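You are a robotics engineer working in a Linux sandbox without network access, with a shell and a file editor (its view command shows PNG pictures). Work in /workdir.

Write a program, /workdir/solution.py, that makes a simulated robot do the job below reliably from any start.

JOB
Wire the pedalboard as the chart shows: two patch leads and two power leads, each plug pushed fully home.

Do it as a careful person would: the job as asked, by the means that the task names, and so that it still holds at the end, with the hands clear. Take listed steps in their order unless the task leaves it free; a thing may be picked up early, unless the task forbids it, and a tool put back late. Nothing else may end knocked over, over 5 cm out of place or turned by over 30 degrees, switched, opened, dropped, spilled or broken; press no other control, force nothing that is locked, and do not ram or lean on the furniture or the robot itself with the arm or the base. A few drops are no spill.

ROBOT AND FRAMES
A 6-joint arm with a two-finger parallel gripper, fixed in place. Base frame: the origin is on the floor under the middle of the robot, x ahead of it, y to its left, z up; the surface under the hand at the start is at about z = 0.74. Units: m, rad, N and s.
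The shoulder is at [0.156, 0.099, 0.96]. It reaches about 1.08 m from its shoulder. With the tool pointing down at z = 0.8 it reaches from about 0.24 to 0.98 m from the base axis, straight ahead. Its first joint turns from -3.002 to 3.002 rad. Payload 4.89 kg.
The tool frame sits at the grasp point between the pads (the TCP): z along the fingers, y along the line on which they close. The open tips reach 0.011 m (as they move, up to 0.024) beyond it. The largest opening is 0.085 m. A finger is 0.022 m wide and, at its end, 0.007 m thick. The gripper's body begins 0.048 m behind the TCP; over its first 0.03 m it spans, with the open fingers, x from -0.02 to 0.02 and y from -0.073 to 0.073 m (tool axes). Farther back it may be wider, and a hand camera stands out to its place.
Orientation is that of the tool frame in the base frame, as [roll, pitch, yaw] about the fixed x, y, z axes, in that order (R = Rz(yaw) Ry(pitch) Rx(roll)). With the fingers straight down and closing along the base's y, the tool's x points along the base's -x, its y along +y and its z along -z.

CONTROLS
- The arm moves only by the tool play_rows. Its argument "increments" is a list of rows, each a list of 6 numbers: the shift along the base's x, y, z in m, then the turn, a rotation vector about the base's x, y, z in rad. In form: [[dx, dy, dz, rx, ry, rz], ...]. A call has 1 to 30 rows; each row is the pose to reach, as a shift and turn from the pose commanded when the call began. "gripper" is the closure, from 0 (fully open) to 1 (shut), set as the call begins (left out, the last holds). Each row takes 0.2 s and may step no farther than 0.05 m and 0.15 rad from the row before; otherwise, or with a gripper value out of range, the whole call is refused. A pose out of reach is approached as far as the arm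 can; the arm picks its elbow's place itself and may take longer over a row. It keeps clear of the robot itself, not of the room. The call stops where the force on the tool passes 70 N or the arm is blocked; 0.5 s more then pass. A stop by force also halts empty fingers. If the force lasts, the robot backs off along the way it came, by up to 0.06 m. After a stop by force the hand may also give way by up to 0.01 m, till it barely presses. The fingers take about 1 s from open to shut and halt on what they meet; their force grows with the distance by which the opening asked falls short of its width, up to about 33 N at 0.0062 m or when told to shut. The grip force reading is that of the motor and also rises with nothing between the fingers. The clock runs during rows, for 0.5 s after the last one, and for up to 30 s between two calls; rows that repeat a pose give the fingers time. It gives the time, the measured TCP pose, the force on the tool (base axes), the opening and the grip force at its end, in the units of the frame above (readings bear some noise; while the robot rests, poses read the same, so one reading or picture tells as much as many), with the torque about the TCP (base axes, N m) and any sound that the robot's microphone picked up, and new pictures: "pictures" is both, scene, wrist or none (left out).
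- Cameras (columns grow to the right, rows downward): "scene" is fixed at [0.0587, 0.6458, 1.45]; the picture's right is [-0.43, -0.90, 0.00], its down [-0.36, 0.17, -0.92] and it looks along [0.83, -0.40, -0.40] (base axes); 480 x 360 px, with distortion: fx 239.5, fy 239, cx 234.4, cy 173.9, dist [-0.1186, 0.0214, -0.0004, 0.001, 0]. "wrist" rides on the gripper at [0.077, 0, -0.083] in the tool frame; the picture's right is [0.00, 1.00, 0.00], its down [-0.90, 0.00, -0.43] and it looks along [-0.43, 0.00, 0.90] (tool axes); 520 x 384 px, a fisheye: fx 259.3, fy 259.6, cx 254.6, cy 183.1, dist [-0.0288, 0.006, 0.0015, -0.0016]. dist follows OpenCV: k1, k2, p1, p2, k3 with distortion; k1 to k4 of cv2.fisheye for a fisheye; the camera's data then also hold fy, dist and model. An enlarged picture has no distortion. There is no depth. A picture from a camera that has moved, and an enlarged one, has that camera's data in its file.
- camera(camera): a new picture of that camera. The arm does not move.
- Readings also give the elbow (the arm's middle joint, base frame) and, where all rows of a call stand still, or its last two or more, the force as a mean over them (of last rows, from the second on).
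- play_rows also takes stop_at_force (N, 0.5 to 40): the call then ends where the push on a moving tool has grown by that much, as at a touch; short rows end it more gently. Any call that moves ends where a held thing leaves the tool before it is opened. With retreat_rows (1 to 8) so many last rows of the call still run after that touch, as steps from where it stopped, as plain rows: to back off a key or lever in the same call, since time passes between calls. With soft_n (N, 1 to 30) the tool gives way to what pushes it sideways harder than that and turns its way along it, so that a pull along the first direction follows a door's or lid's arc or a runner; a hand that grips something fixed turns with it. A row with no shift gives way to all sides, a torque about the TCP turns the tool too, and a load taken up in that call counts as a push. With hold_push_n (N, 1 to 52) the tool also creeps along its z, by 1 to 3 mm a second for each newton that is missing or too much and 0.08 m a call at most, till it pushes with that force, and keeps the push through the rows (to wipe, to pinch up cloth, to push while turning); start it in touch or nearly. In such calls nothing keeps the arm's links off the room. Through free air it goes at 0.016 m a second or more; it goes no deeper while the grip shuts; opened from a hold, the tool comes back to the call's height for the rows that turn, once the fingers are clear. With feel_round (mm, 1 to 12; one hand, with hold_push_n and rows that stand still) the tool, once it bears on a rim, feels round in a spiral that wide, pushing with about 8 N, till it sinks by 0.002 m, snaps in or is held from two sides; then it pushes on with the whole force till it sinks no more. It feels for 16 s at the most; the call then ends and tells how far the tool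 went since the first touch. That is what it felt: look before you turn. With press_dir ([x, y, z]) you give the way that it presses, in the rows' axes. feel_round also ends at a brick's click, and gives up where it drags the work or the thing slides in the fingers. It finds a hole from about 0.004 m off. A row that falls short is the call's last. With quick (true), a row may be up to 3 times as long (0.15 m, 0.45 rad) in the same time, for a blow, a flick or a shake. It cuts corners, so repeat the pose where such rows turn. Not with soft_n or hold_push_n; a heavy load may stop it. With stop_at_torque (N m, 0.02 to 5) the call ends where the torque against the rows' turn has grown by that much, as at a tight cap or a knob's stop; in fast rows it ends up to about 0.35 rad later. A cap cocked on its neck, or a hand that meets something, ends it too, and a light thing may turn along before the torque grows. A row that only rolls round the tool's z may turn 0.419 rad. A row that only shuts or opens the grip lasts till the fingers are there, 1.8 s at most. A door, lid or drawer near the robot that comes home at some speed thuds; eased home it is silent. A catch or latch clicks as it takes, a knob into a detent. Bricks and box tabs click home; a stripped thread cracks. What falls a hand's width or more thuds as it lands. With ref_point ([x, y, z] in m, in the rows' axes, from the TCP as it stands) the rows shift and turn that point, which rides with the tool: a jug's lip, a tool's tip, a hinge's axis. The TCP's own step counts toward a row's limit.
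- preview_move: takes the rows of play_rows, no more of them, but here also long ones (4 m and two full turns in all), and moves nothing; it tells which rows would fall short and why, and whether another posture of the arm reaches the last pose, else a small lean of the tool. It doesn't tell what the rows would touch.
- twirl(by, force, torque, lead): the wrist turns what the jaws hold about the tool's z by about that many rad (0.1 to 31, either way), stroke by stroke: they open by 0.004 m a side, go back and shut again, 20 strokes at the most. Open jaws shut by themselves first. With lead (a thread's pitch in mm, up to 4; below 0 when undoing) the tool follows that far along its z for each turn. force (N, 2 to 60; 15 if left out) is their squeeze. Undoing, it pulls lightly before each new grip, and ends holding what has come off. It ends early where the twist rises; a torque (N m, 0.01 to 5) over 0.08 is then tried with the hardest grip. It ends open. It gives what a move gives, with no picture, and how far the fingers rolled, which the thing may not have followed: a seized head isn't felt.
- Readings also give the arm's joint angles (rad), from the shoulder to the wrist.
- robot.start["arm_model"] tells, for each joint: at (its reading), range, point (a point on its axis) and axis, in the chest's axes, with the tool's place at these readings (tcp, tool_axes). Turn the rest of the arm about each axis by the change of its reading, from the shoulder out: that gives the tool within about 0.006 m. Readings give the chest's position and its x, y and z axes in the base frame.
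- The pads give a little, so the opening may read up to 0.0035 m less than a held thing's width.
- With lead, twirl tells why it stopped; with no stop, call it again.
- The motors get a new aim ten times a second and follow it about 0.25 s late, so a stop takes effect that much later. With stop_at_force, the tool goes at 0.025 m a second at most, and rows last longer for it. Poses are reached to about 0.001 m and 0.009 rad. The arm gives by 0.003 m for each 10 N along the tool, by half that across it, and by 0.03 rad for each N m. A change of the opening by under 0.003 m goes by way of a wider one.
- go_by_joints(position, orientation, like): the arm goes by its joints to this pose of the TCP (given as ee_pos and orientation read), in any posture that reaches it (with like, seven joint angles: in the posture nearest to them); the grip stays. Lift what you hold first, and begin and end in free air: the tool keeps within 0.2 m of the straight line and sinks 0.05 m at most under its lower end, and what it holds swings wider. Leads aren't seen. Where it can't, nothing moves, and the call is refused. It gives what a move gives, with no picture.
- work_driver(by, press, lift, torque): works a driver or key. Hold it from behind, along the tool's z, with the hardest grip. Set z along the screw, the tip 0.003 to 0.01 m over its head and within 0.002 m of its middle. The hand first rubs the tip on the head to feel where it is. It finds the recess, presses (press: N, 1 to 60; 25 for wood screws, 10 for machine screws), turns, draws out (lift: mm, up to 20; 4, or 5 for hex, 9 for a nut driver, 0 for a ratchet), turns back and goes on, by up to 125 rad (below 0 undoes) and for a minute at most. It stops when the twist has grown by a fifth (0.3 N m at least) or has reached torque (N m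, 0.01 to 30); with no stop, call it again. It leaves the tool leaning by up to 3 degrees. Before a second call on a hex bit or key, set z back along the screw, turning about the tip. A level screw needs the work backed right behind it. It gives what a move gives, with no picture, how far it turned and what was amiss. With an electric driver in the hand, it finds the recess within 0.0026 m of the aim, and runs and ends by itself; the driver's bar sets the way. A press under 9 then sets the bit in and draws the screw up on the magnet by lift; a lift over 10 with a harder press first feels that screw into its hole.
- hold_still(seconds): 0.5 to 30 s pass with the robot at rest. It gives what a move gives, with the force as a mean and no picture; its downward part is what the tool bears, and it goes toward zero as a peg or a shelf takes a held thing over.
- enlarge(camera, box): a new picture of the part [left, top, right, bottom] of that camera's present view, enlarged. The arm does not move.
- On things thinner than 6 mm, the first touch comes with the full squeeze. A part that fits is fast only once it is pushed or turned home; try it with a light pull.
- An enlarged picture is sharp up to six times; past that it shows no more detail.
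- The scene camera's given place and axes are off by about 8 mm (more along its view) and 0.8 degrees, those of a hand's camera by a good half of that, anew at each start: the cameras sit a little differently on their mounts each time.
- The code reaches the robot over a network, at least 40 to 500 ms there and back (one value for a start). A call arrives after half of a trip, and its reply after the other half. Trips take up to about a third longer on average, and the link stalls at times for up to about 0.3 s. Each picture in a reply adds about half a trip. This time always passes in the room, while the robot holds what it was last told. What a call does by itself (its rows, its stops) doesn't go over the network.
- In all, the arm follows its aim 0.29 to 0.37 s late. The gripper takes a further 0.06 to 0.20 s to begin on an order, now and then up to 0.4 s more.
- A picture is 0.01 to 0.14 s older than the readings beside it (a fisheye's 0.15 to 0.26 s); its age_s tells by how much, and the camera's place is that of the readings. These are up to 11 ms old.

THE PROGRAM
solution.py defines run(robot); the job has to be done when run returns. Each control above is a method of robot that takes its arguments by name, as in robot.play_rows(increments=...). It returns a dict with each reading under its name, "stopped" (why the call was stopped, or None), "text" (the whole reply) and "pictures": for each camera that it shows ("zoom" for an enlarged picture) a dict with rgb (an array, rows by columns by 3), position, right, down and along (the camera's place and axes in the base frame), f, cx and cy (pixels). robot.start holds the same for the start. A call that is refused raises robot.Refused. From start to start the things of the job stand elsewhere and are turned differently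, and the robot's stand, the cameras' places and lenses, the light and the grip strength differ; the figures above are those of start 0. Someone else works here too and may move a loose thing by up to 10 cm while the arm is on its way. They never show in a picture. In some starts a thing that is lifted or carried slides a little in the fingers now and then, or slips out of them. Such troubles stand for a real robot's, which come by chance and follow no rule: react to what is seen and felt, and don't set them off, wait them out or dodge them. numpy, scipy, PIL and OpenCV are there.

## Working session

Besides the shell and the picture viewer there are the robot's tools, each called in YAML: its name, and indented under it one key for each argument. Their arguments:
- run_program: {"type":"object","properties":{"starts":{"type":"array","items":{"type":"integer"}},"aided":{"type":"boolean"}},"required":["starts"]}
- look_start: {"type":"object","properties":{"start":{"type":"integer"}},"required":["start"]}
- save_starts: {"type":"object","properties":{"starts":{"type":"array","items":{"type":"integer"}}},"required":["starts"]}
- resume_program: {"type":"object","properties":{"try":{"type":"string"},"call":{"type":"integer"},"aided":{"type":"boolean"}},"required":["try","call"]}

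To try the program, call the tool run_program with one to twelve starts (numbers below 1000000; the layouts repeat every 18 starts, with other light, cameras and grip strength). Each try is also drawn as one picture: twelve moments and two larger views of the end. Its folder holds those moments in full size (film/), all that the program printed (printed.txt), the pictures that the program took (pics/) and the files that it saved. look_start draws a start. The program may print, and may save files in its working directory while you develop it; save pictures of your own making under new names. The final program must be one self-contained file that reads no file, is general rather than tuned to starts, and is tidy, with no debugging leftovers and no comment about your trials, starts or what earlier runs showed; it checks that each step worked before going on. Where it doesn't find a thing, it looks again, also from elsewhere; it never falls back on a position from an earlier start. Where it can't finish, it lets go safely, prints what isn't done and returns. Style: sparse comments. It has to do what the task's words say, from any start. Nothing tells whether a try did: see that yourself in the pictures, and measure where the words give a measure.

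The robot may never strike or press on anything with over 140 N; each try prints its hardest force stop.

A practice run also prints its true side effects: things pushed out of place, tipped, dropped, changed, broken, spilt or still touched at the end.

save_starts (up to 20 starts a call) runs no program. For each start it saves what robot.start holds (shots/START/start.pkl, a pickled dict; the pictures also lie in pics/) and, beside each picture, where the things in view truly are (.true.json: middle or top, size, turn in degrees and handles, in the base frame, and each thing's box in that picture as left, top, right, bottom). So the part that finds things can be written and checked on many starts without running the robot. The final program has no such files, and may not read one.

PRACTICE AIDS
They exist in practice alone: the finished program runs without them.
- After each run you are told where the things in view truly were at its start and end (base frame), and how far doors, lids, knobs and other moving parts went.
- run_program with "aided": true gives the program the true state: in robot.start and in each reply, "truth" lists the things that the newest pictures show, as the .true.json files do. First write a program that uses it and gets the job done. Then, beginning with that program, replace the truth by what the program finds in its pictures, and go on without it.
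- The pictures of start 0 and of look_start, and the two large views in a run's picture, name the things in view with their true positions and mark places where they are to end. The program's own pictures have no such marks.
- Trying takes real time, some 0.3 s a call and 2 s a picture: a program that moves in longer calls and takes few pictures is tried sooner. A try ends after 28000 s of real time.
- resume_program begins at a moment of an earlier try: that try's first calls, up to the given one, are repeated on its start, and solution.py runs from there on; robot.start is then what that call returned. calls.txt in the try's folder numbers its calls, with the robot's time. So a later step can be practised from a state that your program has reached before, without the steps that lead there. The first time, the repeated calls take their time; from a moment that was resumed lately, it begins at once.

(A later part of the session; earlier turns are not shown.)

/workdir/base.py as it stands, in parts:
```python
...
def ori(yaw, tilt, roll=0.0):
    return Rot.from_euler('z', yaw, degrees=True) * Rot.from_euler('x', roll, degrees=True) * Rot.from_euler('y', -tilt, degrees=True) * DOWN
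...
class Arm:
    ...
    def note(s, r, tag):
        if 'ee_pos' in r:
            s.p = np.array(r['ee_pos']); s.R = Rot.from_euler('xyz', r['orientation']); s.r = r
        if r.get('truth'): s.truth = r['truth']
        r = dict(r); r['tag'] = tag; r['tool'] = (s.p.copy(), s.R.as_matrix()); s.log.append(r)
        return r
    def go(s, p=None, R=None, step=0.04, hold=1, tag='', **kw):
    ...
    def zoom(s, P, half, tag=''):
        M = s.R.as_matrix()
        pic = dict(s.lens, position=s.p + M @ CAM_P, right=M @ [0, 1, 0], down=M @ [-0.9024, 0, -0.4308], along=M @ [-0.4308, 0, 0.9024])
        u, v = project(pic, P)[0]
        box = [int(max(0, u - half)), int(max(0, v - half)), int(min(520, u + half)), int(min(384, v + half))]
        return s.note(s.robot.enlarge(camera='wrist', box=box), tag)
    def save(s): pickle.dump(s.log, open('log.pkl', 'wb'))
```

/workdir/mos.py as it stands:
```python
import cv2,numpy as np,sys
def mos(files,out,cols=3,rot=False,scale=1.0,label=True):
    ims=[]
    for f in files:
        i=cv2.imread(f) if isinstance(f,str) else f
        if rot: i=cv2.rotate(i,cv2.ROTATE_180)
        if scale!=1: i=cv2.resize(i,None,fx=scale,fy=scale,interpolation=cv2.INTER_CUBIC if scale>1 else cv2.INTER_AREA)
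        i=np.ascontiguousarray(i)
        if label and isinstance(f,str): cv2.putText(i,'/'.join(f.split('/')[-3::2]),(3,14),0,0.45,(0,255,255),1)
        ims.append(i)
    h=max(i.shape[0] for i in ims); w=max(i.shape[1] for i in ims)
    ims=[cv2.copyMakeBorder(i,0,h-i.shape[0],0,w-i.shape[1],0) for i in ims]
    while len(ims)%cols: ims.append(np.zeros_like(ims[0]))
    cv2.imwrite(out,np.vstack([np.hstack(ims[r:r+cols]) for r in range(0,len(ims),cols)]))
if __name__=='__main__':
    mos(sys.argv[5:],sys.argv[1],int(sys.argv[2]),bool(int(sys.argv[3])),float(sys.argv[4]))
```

run_program:
  starts: [10]

```text
start 10: the program ran to its end; ended at 60 s after 51 calls; force stops 0; side effects: none; picture: runs/004_start10/film.png
truly, at the start (base frame, m): yellow patch lead middle [0.627, 0.183, 0.744]; yellow patch plug middle [0.716, 0.252, 0.747], turned -73.0 degrees; yellow patch plug middle [0.739, 0.175, 0.747], turned -73.0 degrees; white power lead middle [0.615, 0.038, 0.743]; white power plug middle [0.697, 0.105, 0.746], turned -73.0 degrees; white power plug middle [0.72, 0.029, 0.746], turned -73.0 degrees; orange patch lead middle [0.606, -0.087, 0.744]; orange patch plug middle [0.716, -0.064, 0.747], turned -99.0 degrees; orange patch plug middle [0.704, -0.143, 0.747], turned -99.0 degrees; purple power lead middle [0.568, -0.24, 0.743]; purple power plug middle [0.672, -0.221, 0.746], turned -102.0 degrees; purple power plug middle [0.656, -0.299, 0.746], turned -102.0 degrees; pedalboard middle [0.882, -0.044, 0.781], turned -89.0 degrees
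truly, at the end (base frame, m): yellow patch lead middle [0.627, 0.183, 0.744]; yellow patch plug middle [0.716, 0.252, 0.747], turned -73.0 degrees; yellow patch plug middle [0.739, 0.175, 0.747], turned -73.0 degrees; white power lead middle [0.615, 0.038, 0.743]; white power plug middle [0.697, 0.105, 0.746], turned -73.0 degrees; white power plug middle [0.72, 0.029, 0.746], turned -73.0 degrees; orange patch lead middle [0.606, -0.087, 0.744]; orange patch plug middle [0.716, -0.064, 0.747], turned -99.0 degrees; orange patch plug middle [0.704, -0.143, 0.747], turned -99.0 degrees; purple power lead middle [0.568, -0.24, 0.743]; purple power plug middle [0.672, -0.221, 0.746], turned -102.0 degrees; purple power plug middle [0.656, -0.299, 0.746], turned -102.0 degrees; pedalboard middle [0.882, -0.044, 0.781], turned -89.0 degrees; wiring chart middle [1.079, -0.107, 0.873], turned -91.0 degrees; bridge middle [0.815, -0.505, 0.769], turned -90.0 degrees; parts board middle [0.75, -0.53, 0.751], turned -90.0 degrees
138, 0.349, 3.14] [-0.208, 0.511, 0.0, 1.703, 2.557, 1.497, -0.194]
x-10 30.4 [0.7639, 0.0046, 0.9012] [3.138, 0.349, 3.14] [-0.211, 0.494, 0.0, 1.731, 2.567, 1.496, -0.195]
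fix t 31.9 err [-0.2  1.7  0.5] [-3. -3. -2.] F [0.6, 0.6, 0.3] None M [-0.02, -0.01, 0.0] w 0.085 0.1  
fix t 33.0 err [-0.8 -1.  -0.3] [ 3.  4. -0.] F [-0.8, -0.4, -0.2] None M [0.0, -0.01, -0.03] w 0.085 0.1  
fix t 34.1 err [ 0.1 -0.5 -0.1] [-1. -4. -1.] F [0.3, 0.5, -0.8] None M [0.01, 0.03, 0.02] w 0.085 0.0  
fix t 35.2 err [ 0.1 -0.5 -0.1] [-1. -4. -1.] F [-0.5, 0.0, -0.3] None M [0.01, 0.02, -0.03] w 0.085 0.0  
fix t 37.3 err [ 2.3  0.2 -0.1] [1. 5. 2.] F [0.3, -1.0, 0.9] None M [-0.01, 0.06, 0.04] w 0.085 0.0  
fix t 38.6 err [-0.8  0.1 -0.2] [-1.  5. -1.] F [0.3, -0.5, 0.2] None M [0.01, -0.01, 0.02] w 0.085 0.0  
fix t 39.7 err [-0.9  0.  -0.1] [ 1. -7.  1.] F [-0.2, -0.3, 0.6] None M [0.01, -0.02, 0.01] w 0.085 0.1  
fix t 40.8 err [ 0.1 -0.4 -0.1] [-2.  5.  1.] F [-0.2, 0.2, -0.5] None M [0.01, -0.03, 0.0] w 0.085 0.1  
0.3 t 43.1 err [-0.1  0.   0. ] [0. 0. 0.] F [-0.5, -0.4, 0.6] [0.18, 0.03, -0.04] M [-0.01, 0.01, 0.03] w 0.059 0.1  
0.5 t 45.4 err [0. 0. 0.] [0. 0. 0.] F [0.7, 0.2, -0.8] [-0.01, 0.01, -0.22] M [-0.01, -0.03, 0.02] w 0.0423 0.1  
0.6 t 47.5 err [0. 0. 0.] [0. 0. 0.] F [-0.3, -0.3, -0.2] [0.17, 0.03, 0.18] M [-0.02, 0.01, 0.04] w 0.0343 0.1  
0.7 t 49.8 err [0. 0. 0.] [0. 0. 0.] F [0.6, -0.6, -0.3] [0.04, -0.1, 0.02] M [0.02, 0.0, 0.01] w 0.0252 0.0  
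0.75 t 51.8 err [0. 0. 0.] [0. 0. 0.] F [-0.3, 0.0, 0.6] [0.09, 0.01, -0.02] M [-0.04, 0.02, -0.03] w 0.0209 0.1  
0.8 t 53.9 err [0.  0.  0.1] [0. 0. 0.] F [-1.0, -0.4, 0.2] [0.04, -0.05, 0.02] M [0.01, 0.0, 0.0] w 0.0173 0.1  
0.85 t 56.0 err [ 0.   0.  -0.1] [0. 0. 0.] F [0.4, -0.5, -0.2] [-0.2, -0.07, -0.09] M [-0.01, 0.01, 0.0] w 0.0134 0.0  
0.9 t 58.2 err [0. 0. 0.] [0. 0. 0.] F [0.2, 0.0, 0.3] [0.02, 0.01, 0.03] M [0.01, 0.0, 0.01] w 0.0082 0.1  
1 t 60.3 err [0. 0. 0.] [0. 0. 0.] F [0.1, 0.0, 0.5] [-0.04, -0.02, -0.14] M [-0.05, 0.01, 0.0] w 0.0001 32.2  
t: 60.3
ee_pos: [0.7, -0.1004, 0.8599]
orientation: [-3.14, 0.344, -3.14]
force: [0.1, 0.0, 0.5]
mean force: [-0.04, -0.02, -0.14]
moment: [-0.05, 0.01, 0.0]
grip_width: 0.0001
grasp_force: 32.2
joint angles: [-0.415, 0.456, 0.0, 1.929, 2.7, 1.435, -0.394]
elbow: [0.2337, -0.0677, 1.342]
joints allow a turn about the tool's z of: [3.316, -2.618]
chest position: [-0.0, 0.0001, 0.96]
chest axes: [[1.0, 0.0, 0.0], [0.0, 1.0, 0.0], [0.0, 0.0, 1.0]]
```

```bash
cd /workdir; head -36 runs/004_start10/printed.txt; ls runs/004_start10/pics/*.png;  python3 mos.py v/a.png 2 1 1.3 $(ls runs/004_start10/pics/*wrist.png | tail -2)
```

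```text
 t 2.2 err [ 0.4 -0.6 -1. ] [ 3.  4. -2.] F [0.0, 0.4, 0.9] None M [0.01, 0.02, 0.0] w 0.085 0.0  
go 2.2 [0.7504, -0.0006, 0.899] [3.138, 0.345, 3.138] [-0.223, 0.471, 0.0, 1.775, 2.585, 1.492, -0.208] [ 6.494e-01 -2.000e-04  9.519e-01] [ 0.7111  0.001  -0.7031]
cam None None None None [ 6.495e-01 -2.000e-04  9.519e-01] [ 0.7118  0.001  -0.7023]
cam None None None None [ 6.495e-01 -2.000e-04  9.519e-01] [ 0.7121  0.0011 -0.702 ]
cam None None None None [ 6.495e-01 -2.000e-04  9.519e-01] [ 0.7123  0.0011 -0.7019]
hold 3.9 [0.7505, -0.0005, 0.8992] [3.138, 0.347, 3.138] [-0.223, 0.471, 0.0, 1.775, 2.587, 1.492, -0.209]
hold 5.0 [0.7505, -0.0005, 0.8992] [3.138, 0.347, 3.138] [-0.223, 0.471, 0.0, 1.775, 2.587, 1.492, -0.209]
hold 6.1 [0.7505, -0.0005, 0.8992] [3.138, 0.347, 3.138] [-0.223, 0.471, 0.0, 1.775, 2.587, 1.492, -0.209]
zero 7.0 [0.7505, -0.0005, 0.8992] [3.138, 0.347, 3.138] [-0.223, 0.471, 0.0, 1.775, 2.587, 1.492, -0.209]
zero 7.9 [0.7505, -0.0005, 0.8992] [3.138, 0.347, 3.138] [-0.223, 0.471, 0.0, 1.775, 2.587, 1.492, -0.209]
zero 8.8 [0.7505, -0.0005, 0.8992] [3.138, 0.347, 3.138] [-0.223, 0.471, 0.0, 1.775, 2.587, 1.492, -0.209]
x.3 9.7 [0.7505, -0.0005, 0.8992] [3.138, 0.347, 3.138] [-0.223, 0.471, 0.0, 1.775, 2.587, 1.492, -0.209]
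x.3 10.6 [0.7505, -0.0005, 0.8992] [3.138, 0.347, 3.138] [-0.223, 0.471, 0.0, 1.775, 2.587, 1.492, -0.209]
x.3 11.5 [0.7505, -0.0005, 0.8992] [3.138, 0.347, 3.138] [-0.223, 0.471, 0.0, 1.775, 2.587, 1.492, -0.209]
x.3 12.4 [0.7506, -0.0007, 0.9001] [3.138, 0.347, 3.14] [-0.223, 0.469, 0.0, 1.775, 2.583, 1.492, -0.209]
z.3 13.3 [0.7506, -0.0007, 0.9001] [3.138, 0.347, 3.14] [-0.223, 0.469, 0.0, 1.775, 2.583, 1.492, -0.209]
z.3 14.2 [0.7506, -0.0007, 0.9001] [3.138, 0.347, 3.14] [-0.223, 0.469, 0.0, 1.775, 2.583, 1.492, -0.209]
z.3 15.1 [0.7512, 0.0004, 0.9012] [3.138, 0.347, 3.14] [-0.222, 0.469, 0.0, 1.772, 2.58, 1.492, -0.208]
z.3 16.0 [0.7514, -0.0013, 0.9022] [3.138, 0.347, 3.138] [-0.225, 0.468, 0.0, 1.77, 2.578, 1.492, -0.209]
y1 16.9 [0.7512, 0.0001, 0.9022] [3.138, 0.347, 3.14] [-0.223, 0.468, 0.0, 1.772, 2.578, 1.492, -0.208]
y1 17.8 [0.7509, 0.0017, 0.9013] [3.138, 0.347, 3.14] [-0.22, 0.469, 0.0, 1.772, 2.581, 1.494, -0.206]
y1 18.7 [0.7517, 0.0023, 0.9013] [3.138, 0.347, 3.14] [-0.218, 0.471, 0.0, 1.77, 2.58, 1.494, -0.204]
y1 19.6 [0.7514, 0.0039, 0.9013] [3.138, 0.347, 3.14] [-0.216, 0.469, 0.0, 1.772, 2.581, 1.494, -0.202]
x3 20.5 [0.7538, 0.0035, 0.9011] [3.138, 0.347, 3.14] [-0.216, 0.475, 0.0, 1.765, 2.578, 1.494, -0.202]
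x3 21.4 [0.7566, 0.0038, 0.9013] [3.138, 0.347, 3.14] [-0.215, 0.48, 0.0, 1.754, 2.574, 1.496, -0.201]
x3 22.3 [0.7596, 0.004, 0.9012] [3.138, 0.347, 3.14] [-0.213, 0.485, 0.0, 1.745, 2.571, 1.496, -0.199]
x3 23.2 [0.7624, 0.0042, 0.9013] [3.138, 0.347, 3.14] [-0.211, 0.492, 0.0, 1.735, 2.567, 1.496, -0.197]
x10 24.1 [0.7722, 0.0037, 0.9014] [3.138, 0.347, 3.138] [-0.209, 0.51, 0.0, 1.703, 2.553, 1.497, -0.195]
x10 25.0 [0.7821, 0.0041, 0.9018] [3.138, 0.347, 3.138] [-0.206, 0.529, 0.0, 1.67, 2.539, 1.499, -0.19]
x10 25.9 [0.793, 0.0038, 0.9008] [3.138, 0.347, 3.138] [-0.202, 0.552, 0.0, 1.637, 2.529, 1.499, -0.188]
x10 26.8 [0.8023, 0.0033, 0.9015] [3.138, 0.347, 3.138] [-0.201, 0.569, 0.0, 1.604, 2.513, 1.501, -0.187]
x-10 27.7 [0.7935, 0.0037, 0.9019] [3.138, 0.349, 3.14] [-0.202, 0.552, 0.0, 1.635, 2.529, 1.499, -0.188]
x-10 28.6 [0.7826, 0.0043, 0.9013] [3.138, 0.349, 3.14] [-0.206, 0.531, 0.0, 1.672, 2.543, 1.497, -0.192]
x-10 29.5 [0.7727, 0.0043, 0.9013] [3.138, 0.349, 3.14] [-0.208, 0.511, 0.0, 1.703, 2.557, 1.497, -0.194]
x-10 30.4 [0.7639, 0.0046, 0.9012] [3.138, 0.349, 3.14] [-0.211, 0.494, 0.0, 1.731, 2.567, 1.496, -0.195]
fix t 31.9 err [-0.2  1.7  0.5] [-3. -3. -2.] F [0.6, 0.6, 0.3] None M [-0.02, -0.01, 0.0] w 0.085 0.1  
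runs/004_start10/pics/000_scene.png
runs/004_start10/pics/000_wrist.png
runs/004_start10/pics/001_wrist.png
runs/004_start10/pics/002_wrist.png
runs/004_start10/pics/003_wrist.png
runs/004_start10/pics/004_wrist.png
runs/004_start10/pics/054_scene.png
runs/004_start10/pics/054_wrist.png
runs/004_start10/pics/057_scene.png
runs/004_start10/pics/057_wrist.png
```

View /workdir/v/a.png

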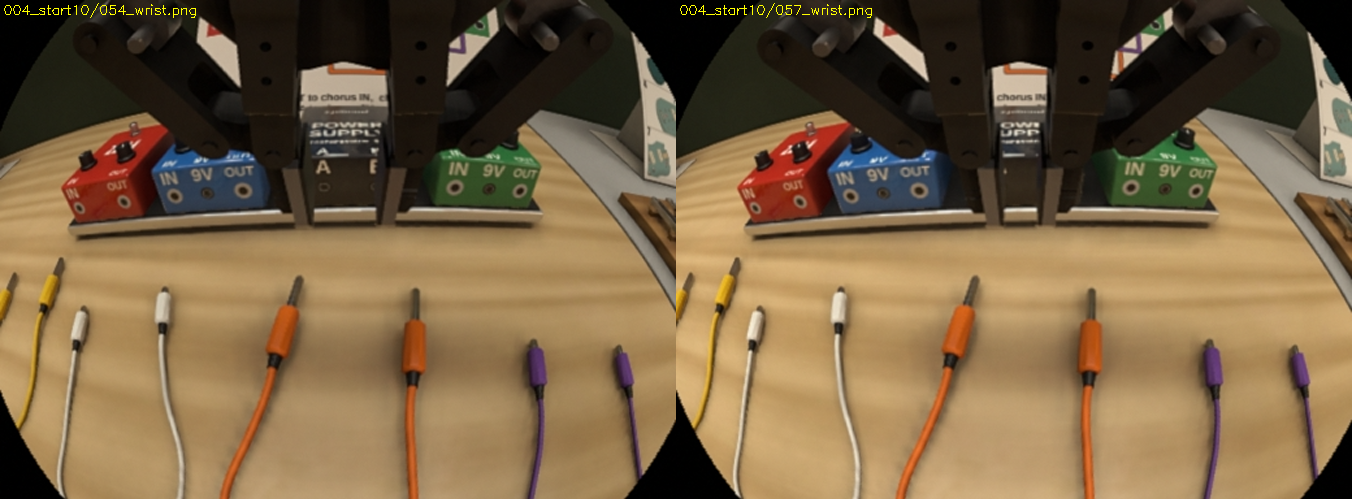

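```bash
cd /workdir; cat > e1.py <<'EOF'
def run(robot):
    a = Arm(robot)
    yaw=0.02047; n=np.array([np.cos(yaw),np.sin(yaw),0]); e=np.array([-n[1],n[0],0]); Z=np.array([0,0,1.])
    def sock(y): return np.array([.882,-.044,0.782])-0.070*n+y*e
    a.go([0.65, 0.1, 0.95], ori(0, 15), pictures='wrist', tag='over', gripper=0.68)
    TILT=15
    def plugs(name): return sorted([t for t in a.truth if t['name']==name],key=lambda t:-t['centre'][1])
    def do(name,k,y):
        patch='patch' in name
        t=plugs(name)[k]; print(t)
        yw=t['yaw']+90; d=np.array([np.cos(np.radians(yw)),np.sin(np.radians(yw)),0])
        R=ori(yw,TILT); M=R.as_matrix()
        tip=np.array(t['centre'])+d*(0.0365 if patch else 0.0225); tip[2]=0.7465 if patch else 0.7455
        g=tip-d*(0.049 if patch else 0.025)
        ft=g.copy(); ft[2]=0.741+0.011*np.sin(np.radians(TILT))
        p=ft-M[:,2]*0.0235
        a.go(p+Z*0.04,R,tag='above',gripper=0.68)
        a.go(p+Z*0.004,R,tag='near',hold=2)
        a.go(p-Z*0.003,R,tag='touch',stop_at_force=3,step=0.001,hold=0)
        a.go(a.p+Z*0.001,R,tag='up',hold=2)
        a.zoom(g,50,'pre')
        a.go(hold=4,gripper=1,tag='close')
        loc=(tip-a.p)@a.R.as_matrix(); loc[1]=0; print('loc',loc)
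        a.zoom(g,50,'post')
        a.go(a.p+Z*0.05,tag='lift',pictures='both')
        R=ori(np.degrees(yaw),TILT); M=R.as_matrix()
        S=sock(y)
        a.go(S-0.03*n-M@loc+Z*0.01,R,tag='carry',step=0.025)
        for i in range(3):
            a.go(S-0.004*n-M@loc,R,tag='pre',hold=2)
            if np.linalg.norm(a.p+a.R.apply(loc)-(S-0.004*n))<0.0006: break
        print('tip err',1e3*(a.p+a.R.apply(loc)-S))
        a.zoom(S-0.015*n,50,'aim')
        L=0.03 if patch else 0.0095
        for i in range(int((L+0.004+0.008)/0.003)):
            r=robot.play_rows(increments=[[*(0.003*n),0,0,0]]*3); a.note(r,'push')
            print('push',np.round(1e3*(a.p+a.R.apply(loc)-S),1),r['mean force'],r['moment'],r['grip_width'],[l for l in r['text'].split('\n') if 'sound' in l or 'click' in l])
            if abs(r['mean force'][0])>25: break
        a.zoom(S-0.015*n,50,'in')
        a.go(a.p-0.002*n,tag='relax',hold=2)
        a.go(hold=3,gripper=0.72,tag='open')
        a.go(a.p+Z*0.04,tag='up')
        a.zoom(S-0.015*n,40,'done')
        a.go([0.68,S[1],0.92],tag='look',pictures='both')
        print([(t['name'],t['centre'],t['yaw'],t['tilt']) for t in a.truth if 'plug' in t['name']])
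    try:
        do('yellow patch plug',0,0.1424)
        do('yellow patch plug',1,0.0868)
    finally: a.save()
EOF
cat base.py e1.py > solution.py
```

```text
(no output)
```

run_program:
  starts: [10]
  aided: true

```text
start 10: the program ran to its end; ended at 85 s after 65 calls; force stops 0; side effects: none; picture: runs/005_start10/film.png
truly, at the start (base frame, m): yellow patch lead middle [0.627, 0.183, 0.744]; yellow patch plug middle [0.716, 0.252, 0.747], turned -73.0 degrees; yellow patch plug middle [0.739, 0.175, 0.747], turned -73.0 degrees; white power lead middle [0.615, 0.038, 0.743]; white power plug middle [0.697, 0.105, 0.746], turned -73.0 degrees; white power plug middle [0.72, 0.029, 0.746], turned -73.0 degrees; orange patch lead middle [0.606, -0.087, 0.744]; orange patch plug middle [0.716, -0.064, 0.747], turned -99.0 degrees; orange patch plug middle [0.704, -0.143, 0.747], turned -99.0 degrees; purple power lead middle [0.568, -0.24, 0.743]; purple power plug middle [0.672, -0.221, 0.746], turned -102.0 degrees; purple power plug middle [0.656, -0.299, 0.746], turned -102.0 degrees; pedalboard middle [0.882, -0.044, 0.781], turned -89.0 degrees
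truly, at the end (base frame, m): yellow patch lead middle [0.711, 0.008, 0.756]; yellow patch plug middle [0.805, 0.044, 0.781], turned -85.0 degrees; yellow patch plug middle [0.785, 0.065, 0.747], turned -33.0 degrees; white power lead middle [0.618, 0.031, 0.743]; white power plug middle [0.703, 0.094, 0.746], turned -73.0 degrees; white power plug middle [0.721, 0.026, 0.746], turned -71.0 degrees; orange patch lead middle [0.606, -0.087, 0.744]; orange patch plug middle [0.716, -0.064, 0.747], turned -99.0 degrees; orange patch plug middle [0.704, -0.143, 0.747], turned -99.0 degrees; purple power lead middle [0.568, -0.24, 0.743]; purple power plug middle [0.672, -0.221, 0.746], turned -102.0 degrees; purple power plug middle [0.656, -0.299, 0.746], turned -102.0 degrees; pedalboard middle [0.894, -0.092, 0.781], turned -85.0 degrees; wiring chart middle [1.082, -0.106, 0.873], turned -90.0 degrees
7  
carry t 55.0 err [-1.7  6.9  1.4] [ 7. -5. 19.] F [-4.5, 9.9, -15.3] None M [0.05, 0.49, 0.55] w 0.017 34.2  
pre t 56.3 err [ 0.4 -1.4  2.5] [ -3. -15.  -9.] F [-7.1, 7.0, -10.6] [-5.6, 6.62, -10.28] M [-0.02, -0.02, 0.26] w 0.0175 33.0  
pre t 57.6 err [-0.5 -1.5  0.7] [ 6. -7. -1.] F [-9.2, 5.8, -7.6] [-8.88, 5.63, -8.28] M [0.06, -0.14, 0.23] w 0.0175 32.9  
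pre t 58.9 err [ 0.4 -0.5 -0.8] [-1.  2. -1.] F [-5.7, 3.9, -9.4] [-6.81, 3.72, -9.23] M [0.05, -0.08, 0.2] w 0.0175 33.1  
tip err [-3.6233307  -0.69023105 -0.94378469]
push [-1.6  0.6 -1.2] [-9.36, 6.91, -9.07] [-0.04, -0.02, 0.26] 0.0169 []
push [ 1.3  1.2 -1.4] [-10.25, 7.31, -8.58] [-0.08, -0.12, 0.15] 0.0169 []
push [ 4.1  1.1 -1.7] [-10.03, 7.81, -8.45] [-0.06, -0.08, 0.2] 0.0169 []
push [ 6.9  0.7 -1.6] [-9.39, 7.44, -8.36] [-0.08, -0.1, 0.14] 0.0169 []
push [ 9.7  0.7 -1.5] [-8.33, 7.65, -9.54] [-0.09, -0.01, 0.17] 0.0169 []
push [13.7  0.4 -0.9] [-8.58, 8.57, -10.02] [-0.12, 0.02, 0.18] 0.0169 []
push [15.7  0.5 -0.4] [-10.29, 9.47, -9.04] [-0.11, -0.06, 0.18] 0.0169 []
push [20.7  0.2 -0.6] [-8.34, 8.69, -8.89] [-0.09, -0.02, 0.11] 0.0164 []
push [22.6  0.1 -0.9] [-8.9, 8.81, -8.99] [-0.13, -0.03, 0.1] 0.0164 []
push [25.7  0.1 -1.2] [-8.31, 8.56, -9.14] [-0.12, -0.08, 0.1] 0.0164 []
push [28.1  0.9 -0.2] [-9.86, 7.93, -8.46] [-0.13, -0.08, 0.12] 0.0164 []
push [31.9  0.8 -0.3] [-7.91, 8.83, -9.75] [-0.12, -0.06, 0.05] 0.0164 []
push [34.3  0.8 -0.5] [-9.66, 8.4, -8.66] [-0.17, 0.0, 0.13] 0.0164 []
push [37.7  0.7 -1.4] [-8.18, 8.44, -9.57] [-0.14, -0.05, 0.08] 0.0164 []
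relax t 79.0 err [ 1.3  0.  -1.1] [1. 0. 0.] F [-3.3, 7.9, -12.3] [-3.24, 8.12, -11.5] M [-0.09, -0.05, 0.05] w 0.0164 33.0  
open t 81.2 err [-0.2  0.2  0.4] [-5. -0. -3.] F [-0.5, 0.3, 1.1] [-1.21, 0.21, -2.06] M [0.0, 0.02, 0.03] w 0.0238 0.1  
up t 82.5 err [ 1.8 -4.1  5.6] [  2. -10.   1.] F [0.8, -0.4, -1.2] None M [0.04, -0.02, -0.03] w 0.0238 0.1  
look t 84.4 err [-0.6 -0.6  0.5] [ 0. -2. -0.] F [0.4, 0.5, -0.3] None M [-0.01, -0.01, -0.04] w 0.0238 0.1  
[('yellow patch plug', [0.805, 0.044, 0.781], -85.0, 91), ('yellow patch plug', [0.785, 0.065, 0.747], -33.0, 90), ('white power plug', [0.703, 0.094, 0.746], -73.0, 90), ('white power plug', [0.721, 0.026, 0.746], -71.0, 90), ('orange patch plug', [0.716, -0.064, 0.747], -99.0, 90), ('orange patch plug', [0.704, -0.143, 0.747], -99.0, 90), ('purple power plug', [0.672, -0.221, 0.746], -102.0, 90), ('purple power plug', [0.656, -0.299, 0.746], -102.0, 90)]
```

```bash
cd /workdir; cut -c1-170 runs/005_start10/printed.txt | head -42; python3 mos.py v/a.png 4 1 0.7 $(ls runs/005_start10/pics/*.png | grep -v scene | tail -n +3 | head -12)
```

```text
over t 1.9 err [-0.3  0.3 -1. ] [ 1.  4. -1.] F [-0.1, 0.4, 0.7] None M [0.01, 0.0, 0.0] w 0.0272 0.1  
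{'name': 'yellow patch plug', 'centre': [0.716, 0.252, 0.747], 'size': [0.013, 0.013, 0.073], 'yaw': -73.0, 'tilt': 90, 'foot_top_z': [0.74, 0.753]}
above t 4.0 err [-1.8 -0.2 -0.6] [-2. -6.  1.] F [1.5, -0.5, -0.4] None M [0.01, 0.04, -0.04] w 0.0272 0.1  
near t 5.3 err [1.6 0.7 0.9] [5. 1. 1.] F [0.3, -0.2, 1.1] [0.46, 0.21, -0.47] M [-0.01, 0.0, 0.0] w 0.0272 0.1  
touch t 8.0 err [ 1.3 -1.3  2.2] [3. 1. 1.] F [-1.3, 0.0, -0.3] None M [-0.02, -0.01, 0.0] w 0.0272 0.1 stopped in row 9: the force on the tool changed by as much as was 
up t 9.3 err [0.1 0.  0.1] [-8. -1.  2.] F [-0.4, 0.3, -0.8] [0.19, 0.25, 0.28] M [-0.02, 0.0, 0.01] w 0.0272 0.0  
close t 11.8 err [0.  0.  0.1] [-0.  0. -2.] F [0.0, -0.2, 0.4] [-0.11, 0.22, 0.08] M [0.04, 0.0, -0.04] w 0.0131 39.9  
loc [-0.04708097  0.          0.03361982]
lift t 13.2 err [-1.9 -0.1 -0.3] [ 0. -0.  2.] F [0.3, -0.6, -1.0] None M [-0.01, -0.01, -0.03] w 0.0131 39.7  
carry t 15.6 err [ 0.8 -0.9 -0.2] [ 3.  2. -5.] F [-0.1, 1.4, -0.5] None M [0.02, 0.0, 0.0] w 0.0131 40.5  
pre t 16.9 err [-0.2 -0.3 -0.4] [-2. -0.  4.] F [-0.4, -0.1, -0.3] [0.44, -0.02, -0.19] M [0.03, 0.01, -0.03] w 0.0131 39.6  
tip err [-4.23277594 -0.25854479 -0.37789476]
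push [-1.1  0.1  0. ] [0.01, 0.04, -0.04] [-0.04, 0.01, 0.04] 0.0131 []
push [ 1.9  0.4 -0.1] [0.14, 0.05, -0.31] [-0.02, 0.0, 0.02] 0.0131 []
push [ 5.1  0.8 -0.9] [-1.99, -0.73, -3.07] [-0.02, 0.17, -0.09] 0.0131 []
push [ 7.7  0.8 -0.8] [-1.8, -1.13, -3.61] [-0.04, 0.19, -0.06] 0.0131 []
push [11.3  0.6 -1.2] [-2.05, -1.53, -3.11] [-0.03, 0.18, -0.08] 0.0131 []
push [13.3  0.8 -1.1] [-3.23, -1.45, -2.61] [-0.02, 0.21, -0.11] 0.0131 []
push [16.3  0.9 -1.1] [-2.74, -2.82, -2.58] [-0.05, 0.21, -0.21] 0.0131 []
push [18.6  0.8 -1.3] [-5.13, -2.12, -1.44] [-0.05, 0.15, -0.09] 0.0131 []
push [20.   0.7 -1. ] [-9.45, -2.77, -1.14] [-0.04, 0.26, -0.11] 0.0131 []
push [23.8  0.9 -1.1] [-9.27, -3.28, -2.25] [-0.07, 0.29, -0.18] 0.0131 []
push [26.9  1.  -1.1] [-9.14, -3.5, -2.38] [-0.05, 0.25, -0.12] 0.0131 []
push [29.2  1.1 -1. ] [-9.42, -4.53, -1.84] [-0.06, 0.28, -0.12] 0.0131 []
push [30.6  1.  -1.3] [-13.89, -3.28, -0.57] [-0.09, 0.25, -0.1] 0.0131 []
push [32.6  1.5 -1.8] [-17.04, -2.64, -0.3] [-0.05, 0.41, -0.1] 0.0131 []
relax t 36.7 err [ 1.9  0.1 -0.1] [-2. -2. -1.] F [-12.0, -4.2, -2.9] [-11.28, -3.93, -2.65] M [-0.09, 0.39, -0.11] w 0.0131 39.7  
open t 39.5 err [0.1 0.  0.1] [-0.  2. -0.] F [0.6, -0.1, -0.5] [-0.16, -0.19, 0.11] M [0.0, 0.04, -0.01] w 0.0239 0.1  
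up t 40.8 err [3.5 1.  1.5] [  2. -12.   0.] F [0.0, -0.2, -0.3] None M [-0.01, -0.01, 0.01] w 0.0239 0.1  
look t 42.6 err [-0.4  2.6 -2.8] [ 0. -7. -0.] F [0.7, -0.5, -0.6] None M [0.03, 0.01, -0.03] w 0.0239 0.0  
[('yellow patch plug', [0.805, 0.098, 0.781], -89.0, 90), ('yellow patch plug', [0.74, 0.16, 0.747], -46.0, 90), ('white power plug', [0.697, 0.102, 0.746], -60.0, 90), (
{'name': 'yellow patch plug', 'centre': [0.805, 0.098, 0.781], 'size': [0.013, 0.013, 0.073], 'yaw': -89.0, 'tilt': 90, 'foot_top_z': [0.774, 0.788]}
above t 44.4 err [ 0.2 -1.8  1.8] [ 3. -0.  1.] F [1.0, -0.4, 0.4] None M [0.02, -0.01, -0.01] w 0.0273 0.1  
near t 45.7 err [ 0.5 -0.3  0.9] [3. 2. 1.] F [0.7, -0.6, -0.9] [0.34, -0.2, -0.08] M [-0.01, 0.0, 0.03] w 0.0273 0.1  
touch t 47.9 err [-0.2  0.   2.1] [3. 2. 1.] F [0.3, -1.0, -0.1] None M [0.01, 0.02, -0.01] w 0.0273 0.0 stopped in row 8: the force on the tool changed by as much as was
up t 49.2 err [ 0.1 -0.2  0.4] [-3. -5.  0.] F [-0.3, -0.4, -0.3] [0.04, -0.02, 0.28] M [-0.01, 0.01, 0.0] w 0.0273 0.1  
close t 51.7 err [ 0.2  0.  -1.5] [-5.  8.  1.] F [1.7, -0.5, 0.2] [1.05, -0.43, -0.05] M [0.04, 0.09, 0.02] w 0.0169 32.9  
loc [-0.04830538  0.          0.03245291]
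lift t 53.1 err [-1.  -1.1 -7.5] [-1. 25. -0.] F [1.7, -6.4, -18.6] None M [-0.01, 0.66, 0.04] w 0.0151 36.7  
carry t 55.0 err [-1.7  6.9  1.4] [ 7. -5. 19.] F [-4.5, 9.9, -15.3] None M [0.05, 0.49, 0.55] w 0.017 34.2  
pre t 56.3 err [ 0.4 -1.4  2.5] [ -3. -15.  -9.] F [-7.1, 7.0, -10.6] [-5.6, 6.62, -10.28] M [-0.02, -0.02, 0.26] w 0.0175 33.0  
pre t 57.6 err [-0.5 -1.5  0.7] [ 6. -7. -1.] F [-9.2, 5.8, -7.6] [-8.88, 5.63, -8.28] M [0.06, -0.14, 0.23] w 0.0175 32.9  
```

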